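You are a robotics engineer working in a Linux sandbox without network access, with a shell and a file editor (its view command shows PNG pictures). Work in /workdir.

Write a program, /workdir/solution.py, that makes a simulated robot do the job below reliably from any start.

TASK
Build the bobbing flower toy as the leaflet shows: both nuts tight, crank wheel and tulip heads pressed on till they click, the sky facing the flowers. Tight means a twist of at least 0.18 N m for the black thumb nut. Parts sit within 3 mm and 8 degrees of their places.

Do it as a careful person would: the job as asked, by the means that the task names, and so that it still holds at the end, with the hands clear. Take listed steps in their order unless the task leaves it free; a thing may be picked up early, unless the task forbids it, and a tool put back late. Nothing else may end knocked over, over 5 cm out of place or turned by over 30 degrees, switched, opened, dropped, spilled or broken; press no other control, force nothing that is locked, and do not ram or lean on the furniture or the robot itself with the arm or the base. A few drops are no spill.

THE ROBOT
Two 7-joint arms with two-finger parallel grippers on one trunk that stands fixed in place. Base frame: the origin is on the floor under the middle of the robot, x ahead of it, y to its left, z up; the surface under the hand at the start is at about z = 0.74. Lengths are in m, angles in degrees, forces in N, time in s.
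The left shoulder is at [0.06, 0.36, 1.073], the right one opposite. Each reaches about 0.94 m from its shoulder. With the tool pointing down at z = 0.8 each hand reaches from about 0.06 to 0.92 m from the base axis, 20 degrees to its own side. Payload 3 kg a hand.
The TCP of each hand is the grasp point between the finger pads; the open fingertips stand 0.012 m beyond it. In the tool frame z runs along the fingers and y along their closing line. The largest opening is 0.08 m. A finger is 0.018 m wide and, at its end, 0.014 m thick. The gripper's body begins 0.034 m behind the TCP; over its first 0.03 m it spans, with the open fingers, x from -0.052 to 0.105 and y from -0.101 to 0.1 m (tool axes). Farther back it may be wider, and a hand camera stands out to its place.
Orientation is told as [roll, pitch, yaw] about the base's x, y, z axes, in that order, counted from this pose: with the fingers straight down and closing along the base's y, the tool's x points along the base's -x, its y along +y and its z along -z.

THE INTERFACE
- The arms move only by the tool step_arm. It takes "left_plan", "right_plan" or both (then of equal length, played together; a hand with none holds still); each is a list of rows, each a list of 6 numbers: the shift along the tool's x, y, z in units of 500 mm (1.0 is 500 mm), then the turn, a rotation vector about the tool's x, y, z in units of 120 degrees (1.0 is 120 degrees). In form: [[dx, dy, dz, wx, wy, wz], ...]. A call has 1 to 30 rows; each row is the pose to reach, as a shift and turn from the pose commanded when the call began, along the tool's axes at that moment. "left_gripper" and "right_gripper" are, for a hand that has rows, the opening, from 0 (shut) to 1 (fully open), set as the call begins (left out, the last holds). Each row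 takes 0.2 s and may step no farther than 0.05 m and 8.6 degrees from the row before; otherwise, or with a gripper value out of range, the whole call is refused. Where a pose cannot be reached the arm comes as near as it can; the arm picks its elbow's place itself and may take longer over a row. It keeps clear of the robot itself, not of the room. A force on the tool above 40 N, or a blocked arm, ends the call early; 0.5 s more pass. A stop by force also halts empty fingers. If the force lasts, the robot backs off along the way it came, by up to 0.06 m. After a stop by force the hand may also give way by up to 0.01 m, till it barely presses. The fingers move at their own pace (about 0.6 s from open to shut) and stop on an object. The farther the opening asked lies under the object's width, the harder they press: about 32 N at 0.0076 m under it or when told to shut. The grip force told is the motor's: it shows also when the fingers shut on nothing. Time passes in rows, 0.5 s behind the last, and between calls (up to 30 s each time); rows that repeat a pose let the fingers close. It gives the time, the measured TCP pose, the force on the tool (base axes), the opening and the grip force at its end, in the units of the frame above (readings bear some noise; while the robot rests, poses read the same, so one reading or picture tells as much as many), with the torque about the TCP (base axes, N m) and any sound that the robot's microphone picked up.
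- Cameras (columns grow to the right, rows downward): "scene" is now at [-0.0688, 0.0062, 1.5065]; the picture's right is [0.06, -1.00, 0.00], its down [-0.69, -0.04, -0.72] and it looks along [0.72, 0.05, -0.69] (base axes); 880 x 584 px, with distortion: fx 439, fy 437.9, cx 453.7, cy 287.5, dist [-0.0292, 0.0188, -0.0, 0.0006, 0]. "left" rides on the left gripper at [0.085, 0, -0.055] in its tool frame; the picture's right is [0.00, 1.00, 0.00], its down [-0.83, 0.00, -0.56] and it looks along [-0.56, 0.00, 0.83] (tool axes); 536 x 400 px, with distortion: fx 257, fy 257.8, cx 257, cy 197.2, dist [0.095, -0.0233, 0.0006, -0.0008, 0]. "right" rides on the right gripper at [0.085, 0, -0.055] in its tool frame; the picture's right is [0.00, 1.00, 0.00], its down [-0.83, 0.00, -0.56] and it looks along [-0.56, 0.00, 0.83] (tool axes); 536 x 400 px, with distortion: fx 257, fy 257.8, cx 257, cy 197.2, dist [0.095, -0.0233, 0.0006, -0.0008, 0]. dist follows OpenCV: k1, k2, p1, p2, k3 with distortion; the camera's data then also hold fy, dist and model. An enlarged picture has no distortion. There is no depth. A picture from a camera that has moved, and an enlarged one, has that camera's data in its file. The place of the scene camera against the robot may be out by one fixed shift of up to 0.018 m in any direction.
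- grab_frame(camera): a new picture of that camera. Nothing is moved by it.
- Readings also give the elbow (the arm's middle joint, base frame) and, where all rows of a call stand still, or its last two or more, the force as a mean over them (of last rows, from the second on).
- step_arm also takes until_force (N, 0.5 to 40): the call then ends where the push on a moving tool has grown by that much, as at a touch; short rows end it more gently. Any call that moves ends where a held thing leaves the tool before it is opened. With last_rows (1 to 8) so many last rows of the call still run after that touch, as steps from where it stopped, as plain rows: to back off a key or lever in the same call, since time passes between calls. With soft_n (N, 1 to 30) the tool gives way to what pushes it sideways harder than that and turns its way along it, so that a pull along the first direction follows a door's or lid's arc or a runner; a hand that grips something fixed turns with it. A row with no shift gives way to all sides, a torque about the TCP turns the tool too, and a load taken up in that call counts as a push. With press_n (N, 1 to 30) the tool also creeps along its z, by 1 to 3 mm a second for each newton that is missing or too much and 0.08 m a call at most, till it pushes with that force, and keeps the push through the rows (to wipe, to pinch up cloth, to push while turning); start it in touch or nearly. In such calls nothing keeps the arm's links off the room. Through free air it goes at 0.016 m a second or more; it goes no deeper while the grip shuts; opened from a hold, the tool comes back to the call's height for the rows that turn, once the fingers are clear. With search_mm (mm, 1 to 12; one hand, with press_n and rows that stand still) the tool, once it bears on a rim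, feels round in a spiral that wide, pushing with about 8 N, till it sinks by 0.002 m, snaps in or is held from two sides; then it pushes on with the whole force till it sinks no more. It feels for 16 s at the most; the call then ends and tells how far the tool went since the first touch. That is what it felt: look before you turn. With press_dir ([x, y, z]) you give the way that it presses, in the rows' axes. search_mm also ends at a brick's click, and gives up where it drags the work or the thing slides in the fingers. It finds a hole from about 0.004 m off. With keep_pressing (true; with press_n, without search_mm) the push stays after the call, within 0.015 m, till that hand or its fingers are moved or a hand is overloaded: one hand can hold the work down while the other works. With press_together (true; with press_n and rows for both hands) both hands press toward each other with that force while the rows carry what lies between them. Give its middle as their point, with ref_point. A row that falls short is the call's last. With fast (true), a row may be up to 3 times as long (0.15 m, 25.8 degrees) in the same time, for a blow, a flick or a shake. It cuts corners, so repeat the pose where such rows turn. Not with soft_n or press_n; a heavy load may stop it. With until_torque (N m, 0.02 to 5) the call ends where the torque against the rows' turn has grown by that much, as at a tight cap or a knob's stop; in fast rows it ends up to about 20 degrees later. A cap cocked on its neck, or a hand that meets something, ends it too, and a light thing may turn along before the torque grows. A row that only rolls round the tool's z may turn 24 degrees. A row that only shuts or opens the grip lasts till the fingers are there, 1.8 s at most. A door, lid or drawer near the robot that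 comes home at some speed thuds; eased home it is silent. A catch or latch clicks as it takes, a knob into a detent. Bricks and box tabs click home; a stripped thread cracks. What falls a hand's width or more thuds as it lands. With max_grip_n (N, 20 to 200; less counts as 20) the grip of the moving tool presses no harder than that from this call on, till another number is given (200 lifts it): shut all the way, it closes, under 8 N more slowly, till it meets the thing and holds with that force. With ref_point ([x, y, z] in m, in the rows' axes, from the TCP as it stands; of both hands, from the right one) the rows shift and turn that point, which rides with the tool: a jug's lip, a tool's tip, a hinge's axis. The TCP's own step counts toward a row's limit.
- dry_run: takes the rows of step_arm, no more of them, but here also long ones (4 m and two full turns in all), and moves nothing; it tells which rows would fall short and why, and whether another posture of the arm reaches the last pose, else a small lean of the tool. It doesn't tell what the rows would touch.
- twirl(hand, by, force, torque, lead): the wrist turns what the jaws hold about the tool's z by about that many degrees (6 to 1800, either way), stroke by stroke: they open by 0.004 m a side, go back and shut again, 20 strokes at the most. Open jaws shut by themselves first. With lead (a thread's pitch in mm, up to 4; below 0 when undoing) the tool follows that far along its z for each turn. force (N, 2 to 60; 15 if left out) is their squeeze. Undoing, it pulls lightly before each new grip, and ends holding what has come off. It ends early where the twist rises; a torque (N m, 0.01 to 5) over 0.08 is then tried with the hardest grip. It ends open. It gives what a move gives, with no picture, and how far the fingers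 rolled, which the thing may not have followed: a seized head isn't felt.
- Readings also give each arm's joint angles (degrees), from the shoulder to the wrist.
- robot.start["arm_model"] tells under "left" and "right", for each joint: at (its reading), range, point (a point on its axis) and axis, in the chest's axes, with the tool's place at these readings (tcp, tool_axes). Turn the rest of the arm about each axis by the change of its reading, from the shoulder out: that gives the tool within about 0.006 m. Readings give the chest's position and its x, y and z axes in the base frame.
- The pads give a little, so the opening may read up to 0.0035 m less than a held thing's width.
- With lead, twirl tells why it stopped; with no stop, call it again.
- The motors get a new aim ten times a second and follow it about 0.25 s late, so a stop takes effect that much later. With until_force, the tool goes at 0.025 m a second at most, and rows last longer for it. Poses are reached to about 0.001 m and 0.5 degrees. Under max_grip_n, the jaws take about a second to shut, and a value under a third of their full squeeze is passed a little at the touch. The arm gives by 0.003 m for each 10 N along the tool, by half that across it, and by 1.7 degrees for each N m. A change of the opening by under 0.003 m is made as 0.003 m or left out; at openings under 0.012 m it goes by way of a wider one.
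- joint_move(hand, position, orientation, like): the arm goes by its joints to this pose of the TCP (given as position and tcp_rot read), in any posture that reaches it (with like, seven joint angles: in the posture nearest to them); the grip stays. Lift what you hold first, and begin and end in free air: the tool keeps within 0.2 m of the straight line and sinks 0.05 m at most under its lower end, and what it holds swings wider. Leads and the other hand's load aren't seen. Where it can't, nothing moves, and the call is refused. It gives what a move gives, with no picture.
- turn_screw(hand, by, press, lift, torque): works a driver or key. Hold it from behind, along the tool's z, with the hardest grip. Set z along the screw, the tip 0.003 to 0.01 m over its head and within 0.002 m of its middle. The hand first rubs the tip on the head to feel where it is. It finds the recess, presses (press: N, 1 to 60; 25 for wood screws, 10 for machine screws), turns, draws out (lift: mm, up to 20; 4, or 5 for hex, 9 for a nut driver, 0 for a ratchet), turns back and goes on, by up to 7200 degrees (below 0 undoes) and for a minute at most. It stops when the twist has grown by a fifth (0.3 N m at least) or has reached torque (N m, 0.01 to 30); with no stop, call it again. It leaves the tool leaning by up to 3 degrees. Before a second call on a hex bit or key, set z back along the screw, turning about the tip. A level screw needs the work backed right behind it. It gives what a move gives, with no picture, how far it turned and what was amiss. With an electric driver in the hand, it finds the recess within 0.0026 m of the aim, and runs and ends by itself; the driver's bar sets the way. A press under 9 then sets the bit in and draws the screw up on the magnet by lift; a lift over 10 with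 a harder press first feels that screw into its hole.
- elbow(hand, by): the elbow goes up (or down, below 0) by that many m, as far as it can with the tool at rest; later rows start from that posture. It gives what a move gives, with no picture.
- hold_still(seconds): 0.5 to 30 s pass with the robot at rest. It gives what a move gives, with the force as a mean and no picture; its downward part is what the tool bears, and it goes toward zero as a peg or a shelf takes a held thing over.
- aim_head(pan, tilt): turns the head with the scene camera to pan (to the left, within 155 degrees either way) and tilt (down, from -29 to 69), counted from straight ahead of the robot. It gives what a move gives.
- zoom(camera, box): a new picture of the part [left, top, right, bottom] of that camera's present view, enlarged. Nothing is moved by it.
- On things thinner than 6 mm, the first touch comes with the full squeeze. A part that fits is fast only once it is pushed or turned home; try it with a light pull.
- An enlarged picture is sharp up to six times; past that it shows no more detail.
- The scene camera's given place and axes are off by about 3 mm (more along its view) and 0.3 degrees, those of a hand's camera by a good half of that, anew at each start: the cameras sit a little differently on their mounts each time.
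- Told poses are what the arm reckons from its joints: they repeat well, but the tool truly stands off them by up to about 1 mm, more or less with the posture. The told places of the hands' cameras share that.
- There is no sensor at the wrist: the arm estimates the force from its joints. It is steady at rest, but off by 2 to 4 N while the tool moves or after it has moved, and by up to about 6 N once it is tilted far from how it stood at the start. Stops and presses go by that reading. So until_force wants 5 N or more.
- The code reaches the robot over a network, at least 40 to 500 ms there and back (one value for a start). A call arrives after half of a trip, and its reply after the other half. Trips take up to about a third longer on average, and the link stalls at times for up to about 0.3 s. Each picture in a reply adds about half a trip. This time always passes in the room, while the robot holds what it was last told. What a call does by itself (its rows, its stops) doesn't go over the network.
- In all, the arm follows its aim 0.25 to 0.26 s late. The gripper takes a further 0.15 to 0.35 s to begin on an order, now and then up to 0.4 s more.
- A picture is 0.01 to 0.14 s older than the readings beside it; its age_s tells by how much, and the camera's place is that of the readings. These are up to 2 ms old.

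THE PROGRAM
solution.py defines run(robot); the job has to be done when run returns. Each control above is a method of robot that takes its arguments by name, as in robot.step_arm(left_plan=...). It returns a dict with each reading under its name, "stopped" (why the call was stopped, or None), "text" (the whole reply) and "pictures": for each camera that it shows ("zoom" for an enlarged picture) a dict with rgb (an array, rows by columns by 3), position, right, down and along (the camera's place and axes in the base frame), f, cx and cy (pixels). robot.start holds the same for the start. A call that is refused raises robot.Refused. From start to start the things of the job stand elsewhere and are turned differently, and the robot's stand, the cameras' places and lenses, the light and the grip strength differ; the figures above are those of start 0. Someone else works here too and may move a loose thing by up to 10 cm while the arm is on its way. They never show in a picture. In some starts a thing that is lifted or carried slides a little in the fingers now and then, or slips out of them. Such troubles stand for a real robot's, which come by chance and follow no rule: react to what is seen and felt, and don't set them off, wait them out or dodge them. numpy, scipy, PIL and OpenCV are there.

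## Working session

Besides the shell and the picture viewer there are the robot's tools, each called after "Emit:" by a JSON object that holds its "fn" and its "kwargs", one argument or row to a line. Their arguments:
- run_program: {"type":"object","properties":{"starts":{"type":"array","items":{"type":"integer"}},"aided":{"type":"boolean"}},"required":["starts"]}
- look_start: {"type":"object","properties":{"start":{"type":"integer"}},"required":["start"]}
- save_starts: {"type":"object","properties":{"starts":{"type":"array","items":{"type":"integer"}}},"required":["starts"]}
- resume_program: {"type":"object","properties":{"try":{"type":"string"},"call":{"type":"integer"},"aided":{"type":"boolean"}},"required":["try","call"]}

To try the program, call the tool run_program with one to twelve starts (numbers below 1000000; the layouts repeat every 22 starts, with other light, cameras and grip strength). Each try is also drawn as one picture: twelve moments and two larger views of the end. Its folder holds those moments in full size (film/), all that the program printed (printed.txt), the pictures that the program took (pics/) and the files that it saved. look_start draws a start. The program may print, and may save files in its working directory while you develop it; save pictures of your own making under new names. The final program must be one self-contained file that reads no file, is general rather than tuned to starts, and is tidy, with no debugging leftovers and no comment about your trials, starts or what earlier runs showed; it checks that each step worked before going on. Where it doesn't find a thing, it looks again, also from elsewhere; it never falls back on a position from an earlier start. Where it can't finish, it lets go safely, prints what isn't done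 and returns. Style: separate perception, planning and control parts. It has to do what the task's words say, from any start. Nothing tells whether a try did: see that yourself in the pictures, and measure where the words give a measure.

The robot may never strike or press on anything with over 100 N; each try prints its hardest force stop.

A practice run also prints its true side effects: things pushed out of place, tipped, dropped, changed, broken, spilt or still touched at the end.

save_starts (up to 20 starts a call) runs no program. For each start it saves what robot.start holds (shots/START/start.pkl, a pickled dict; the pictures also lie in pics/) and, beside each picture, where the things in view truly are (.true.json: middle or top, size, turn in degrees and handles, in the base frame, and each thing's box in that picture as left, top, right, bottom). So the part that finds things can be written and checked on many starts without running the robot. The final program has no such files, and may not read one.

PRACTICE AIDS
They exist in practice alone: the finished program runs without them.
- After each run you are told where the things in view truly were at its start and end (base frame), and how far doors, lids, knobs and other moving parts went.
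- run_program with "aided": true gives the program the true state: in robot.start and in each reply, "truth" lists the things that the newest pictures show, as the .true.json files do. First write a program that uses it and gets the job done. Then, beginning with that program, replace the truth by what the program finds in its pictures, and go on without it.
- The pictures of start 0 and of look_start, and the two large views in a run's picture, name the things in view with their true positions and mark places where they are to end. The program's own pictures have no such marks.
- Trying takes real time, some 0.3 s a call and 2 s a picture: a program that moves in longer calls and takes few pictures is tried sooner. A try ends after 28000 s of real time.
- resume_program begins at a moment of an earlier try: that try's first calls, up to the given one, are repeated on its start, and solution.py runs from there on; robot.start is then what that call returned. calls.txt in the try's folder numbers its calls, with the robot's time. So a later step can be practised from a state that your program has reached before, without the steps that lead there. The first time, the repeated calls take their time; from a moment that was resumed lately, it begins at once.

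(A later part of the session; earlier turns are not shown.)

View /workdir/pics/b.png

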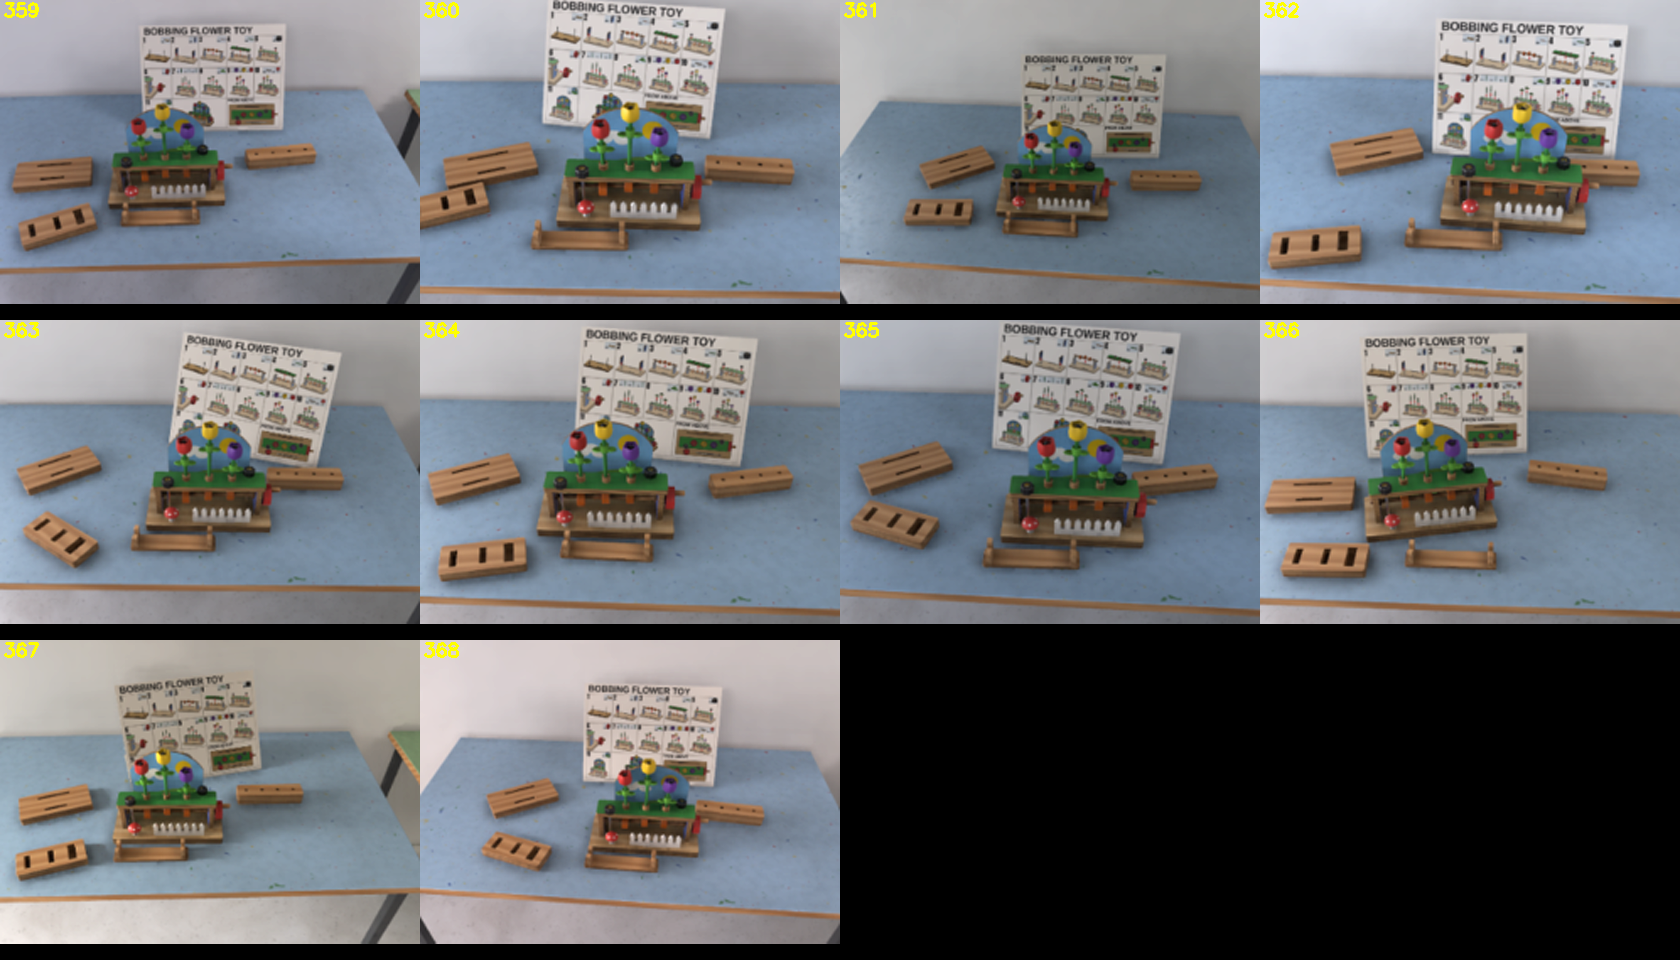

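View /workdir/pics/a.png

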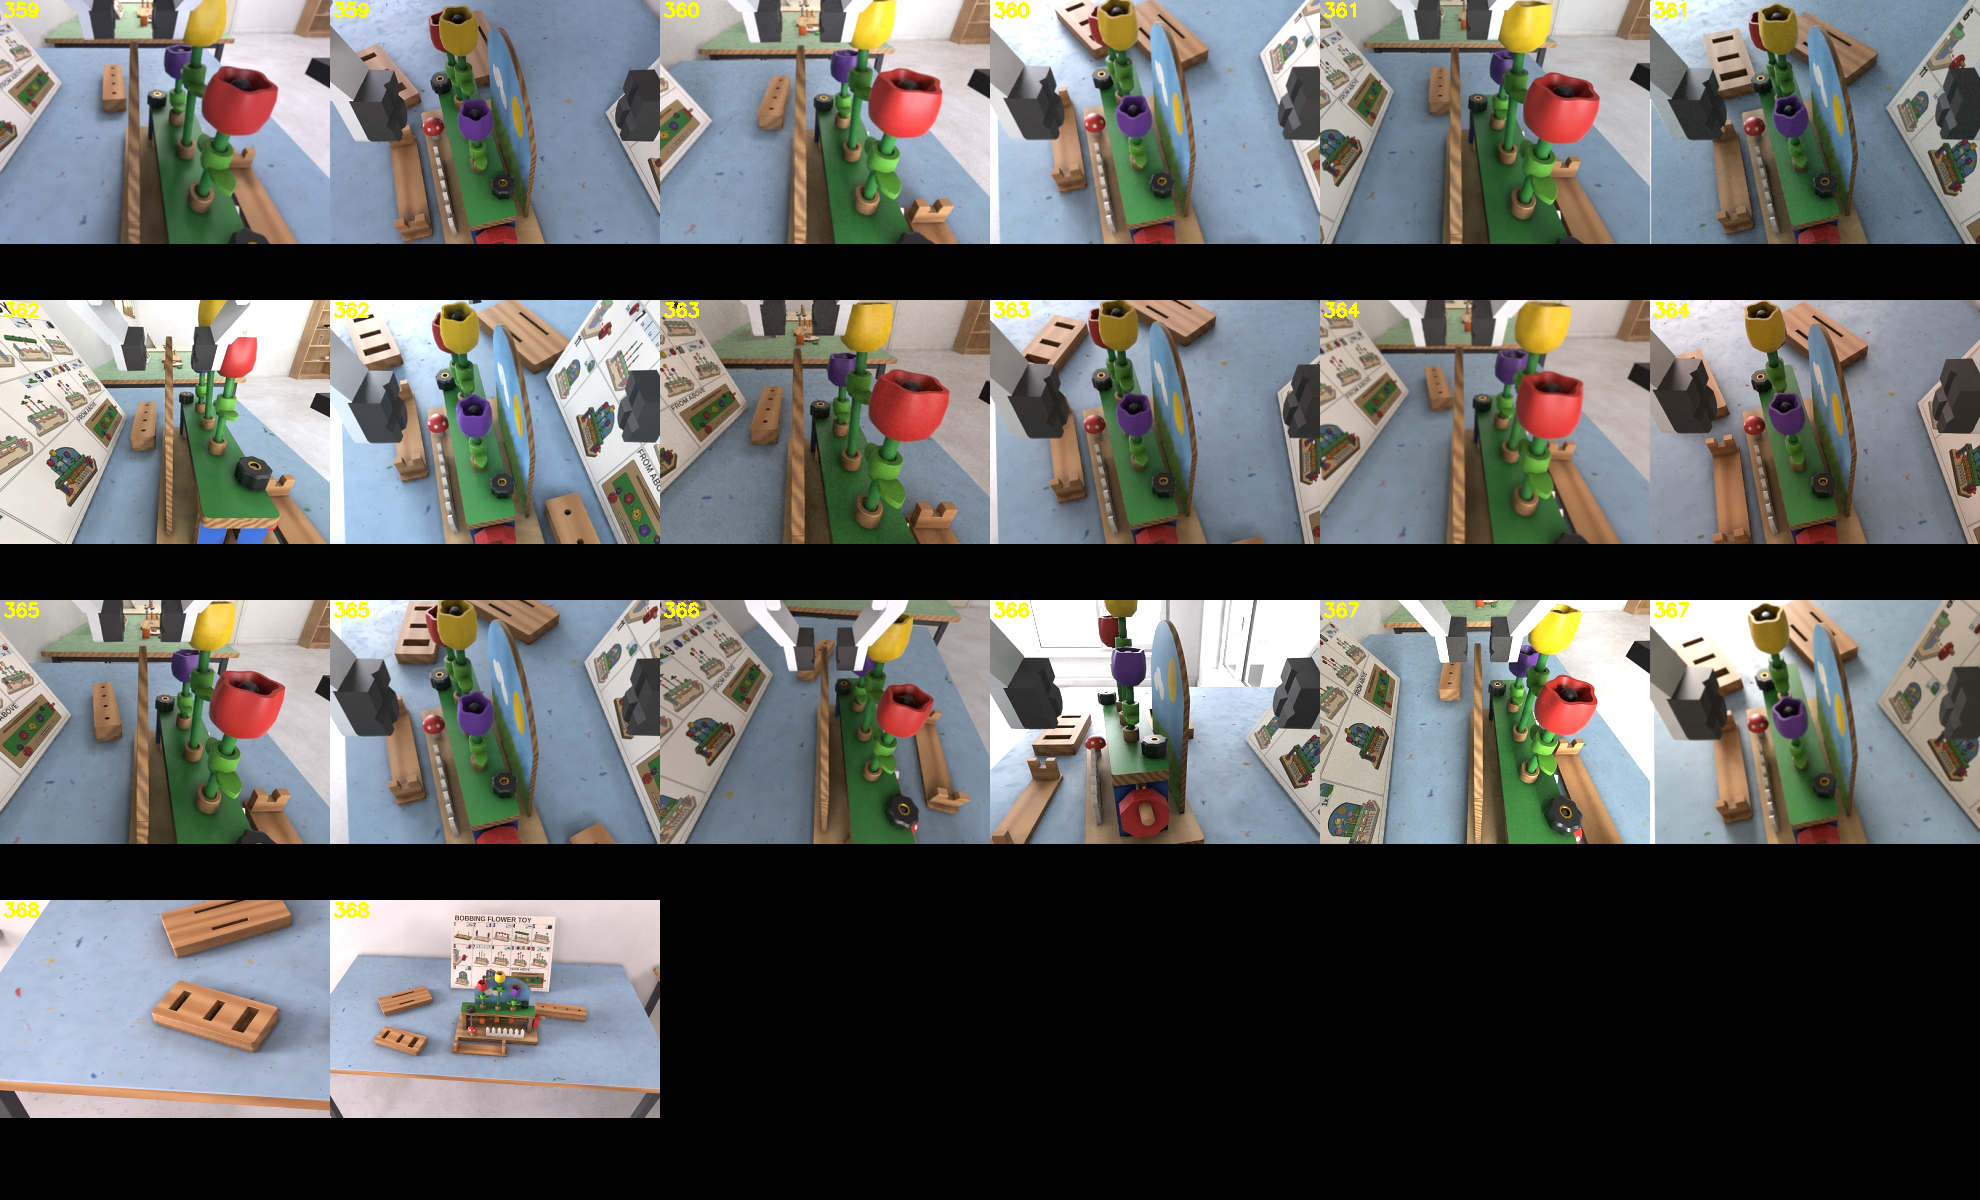

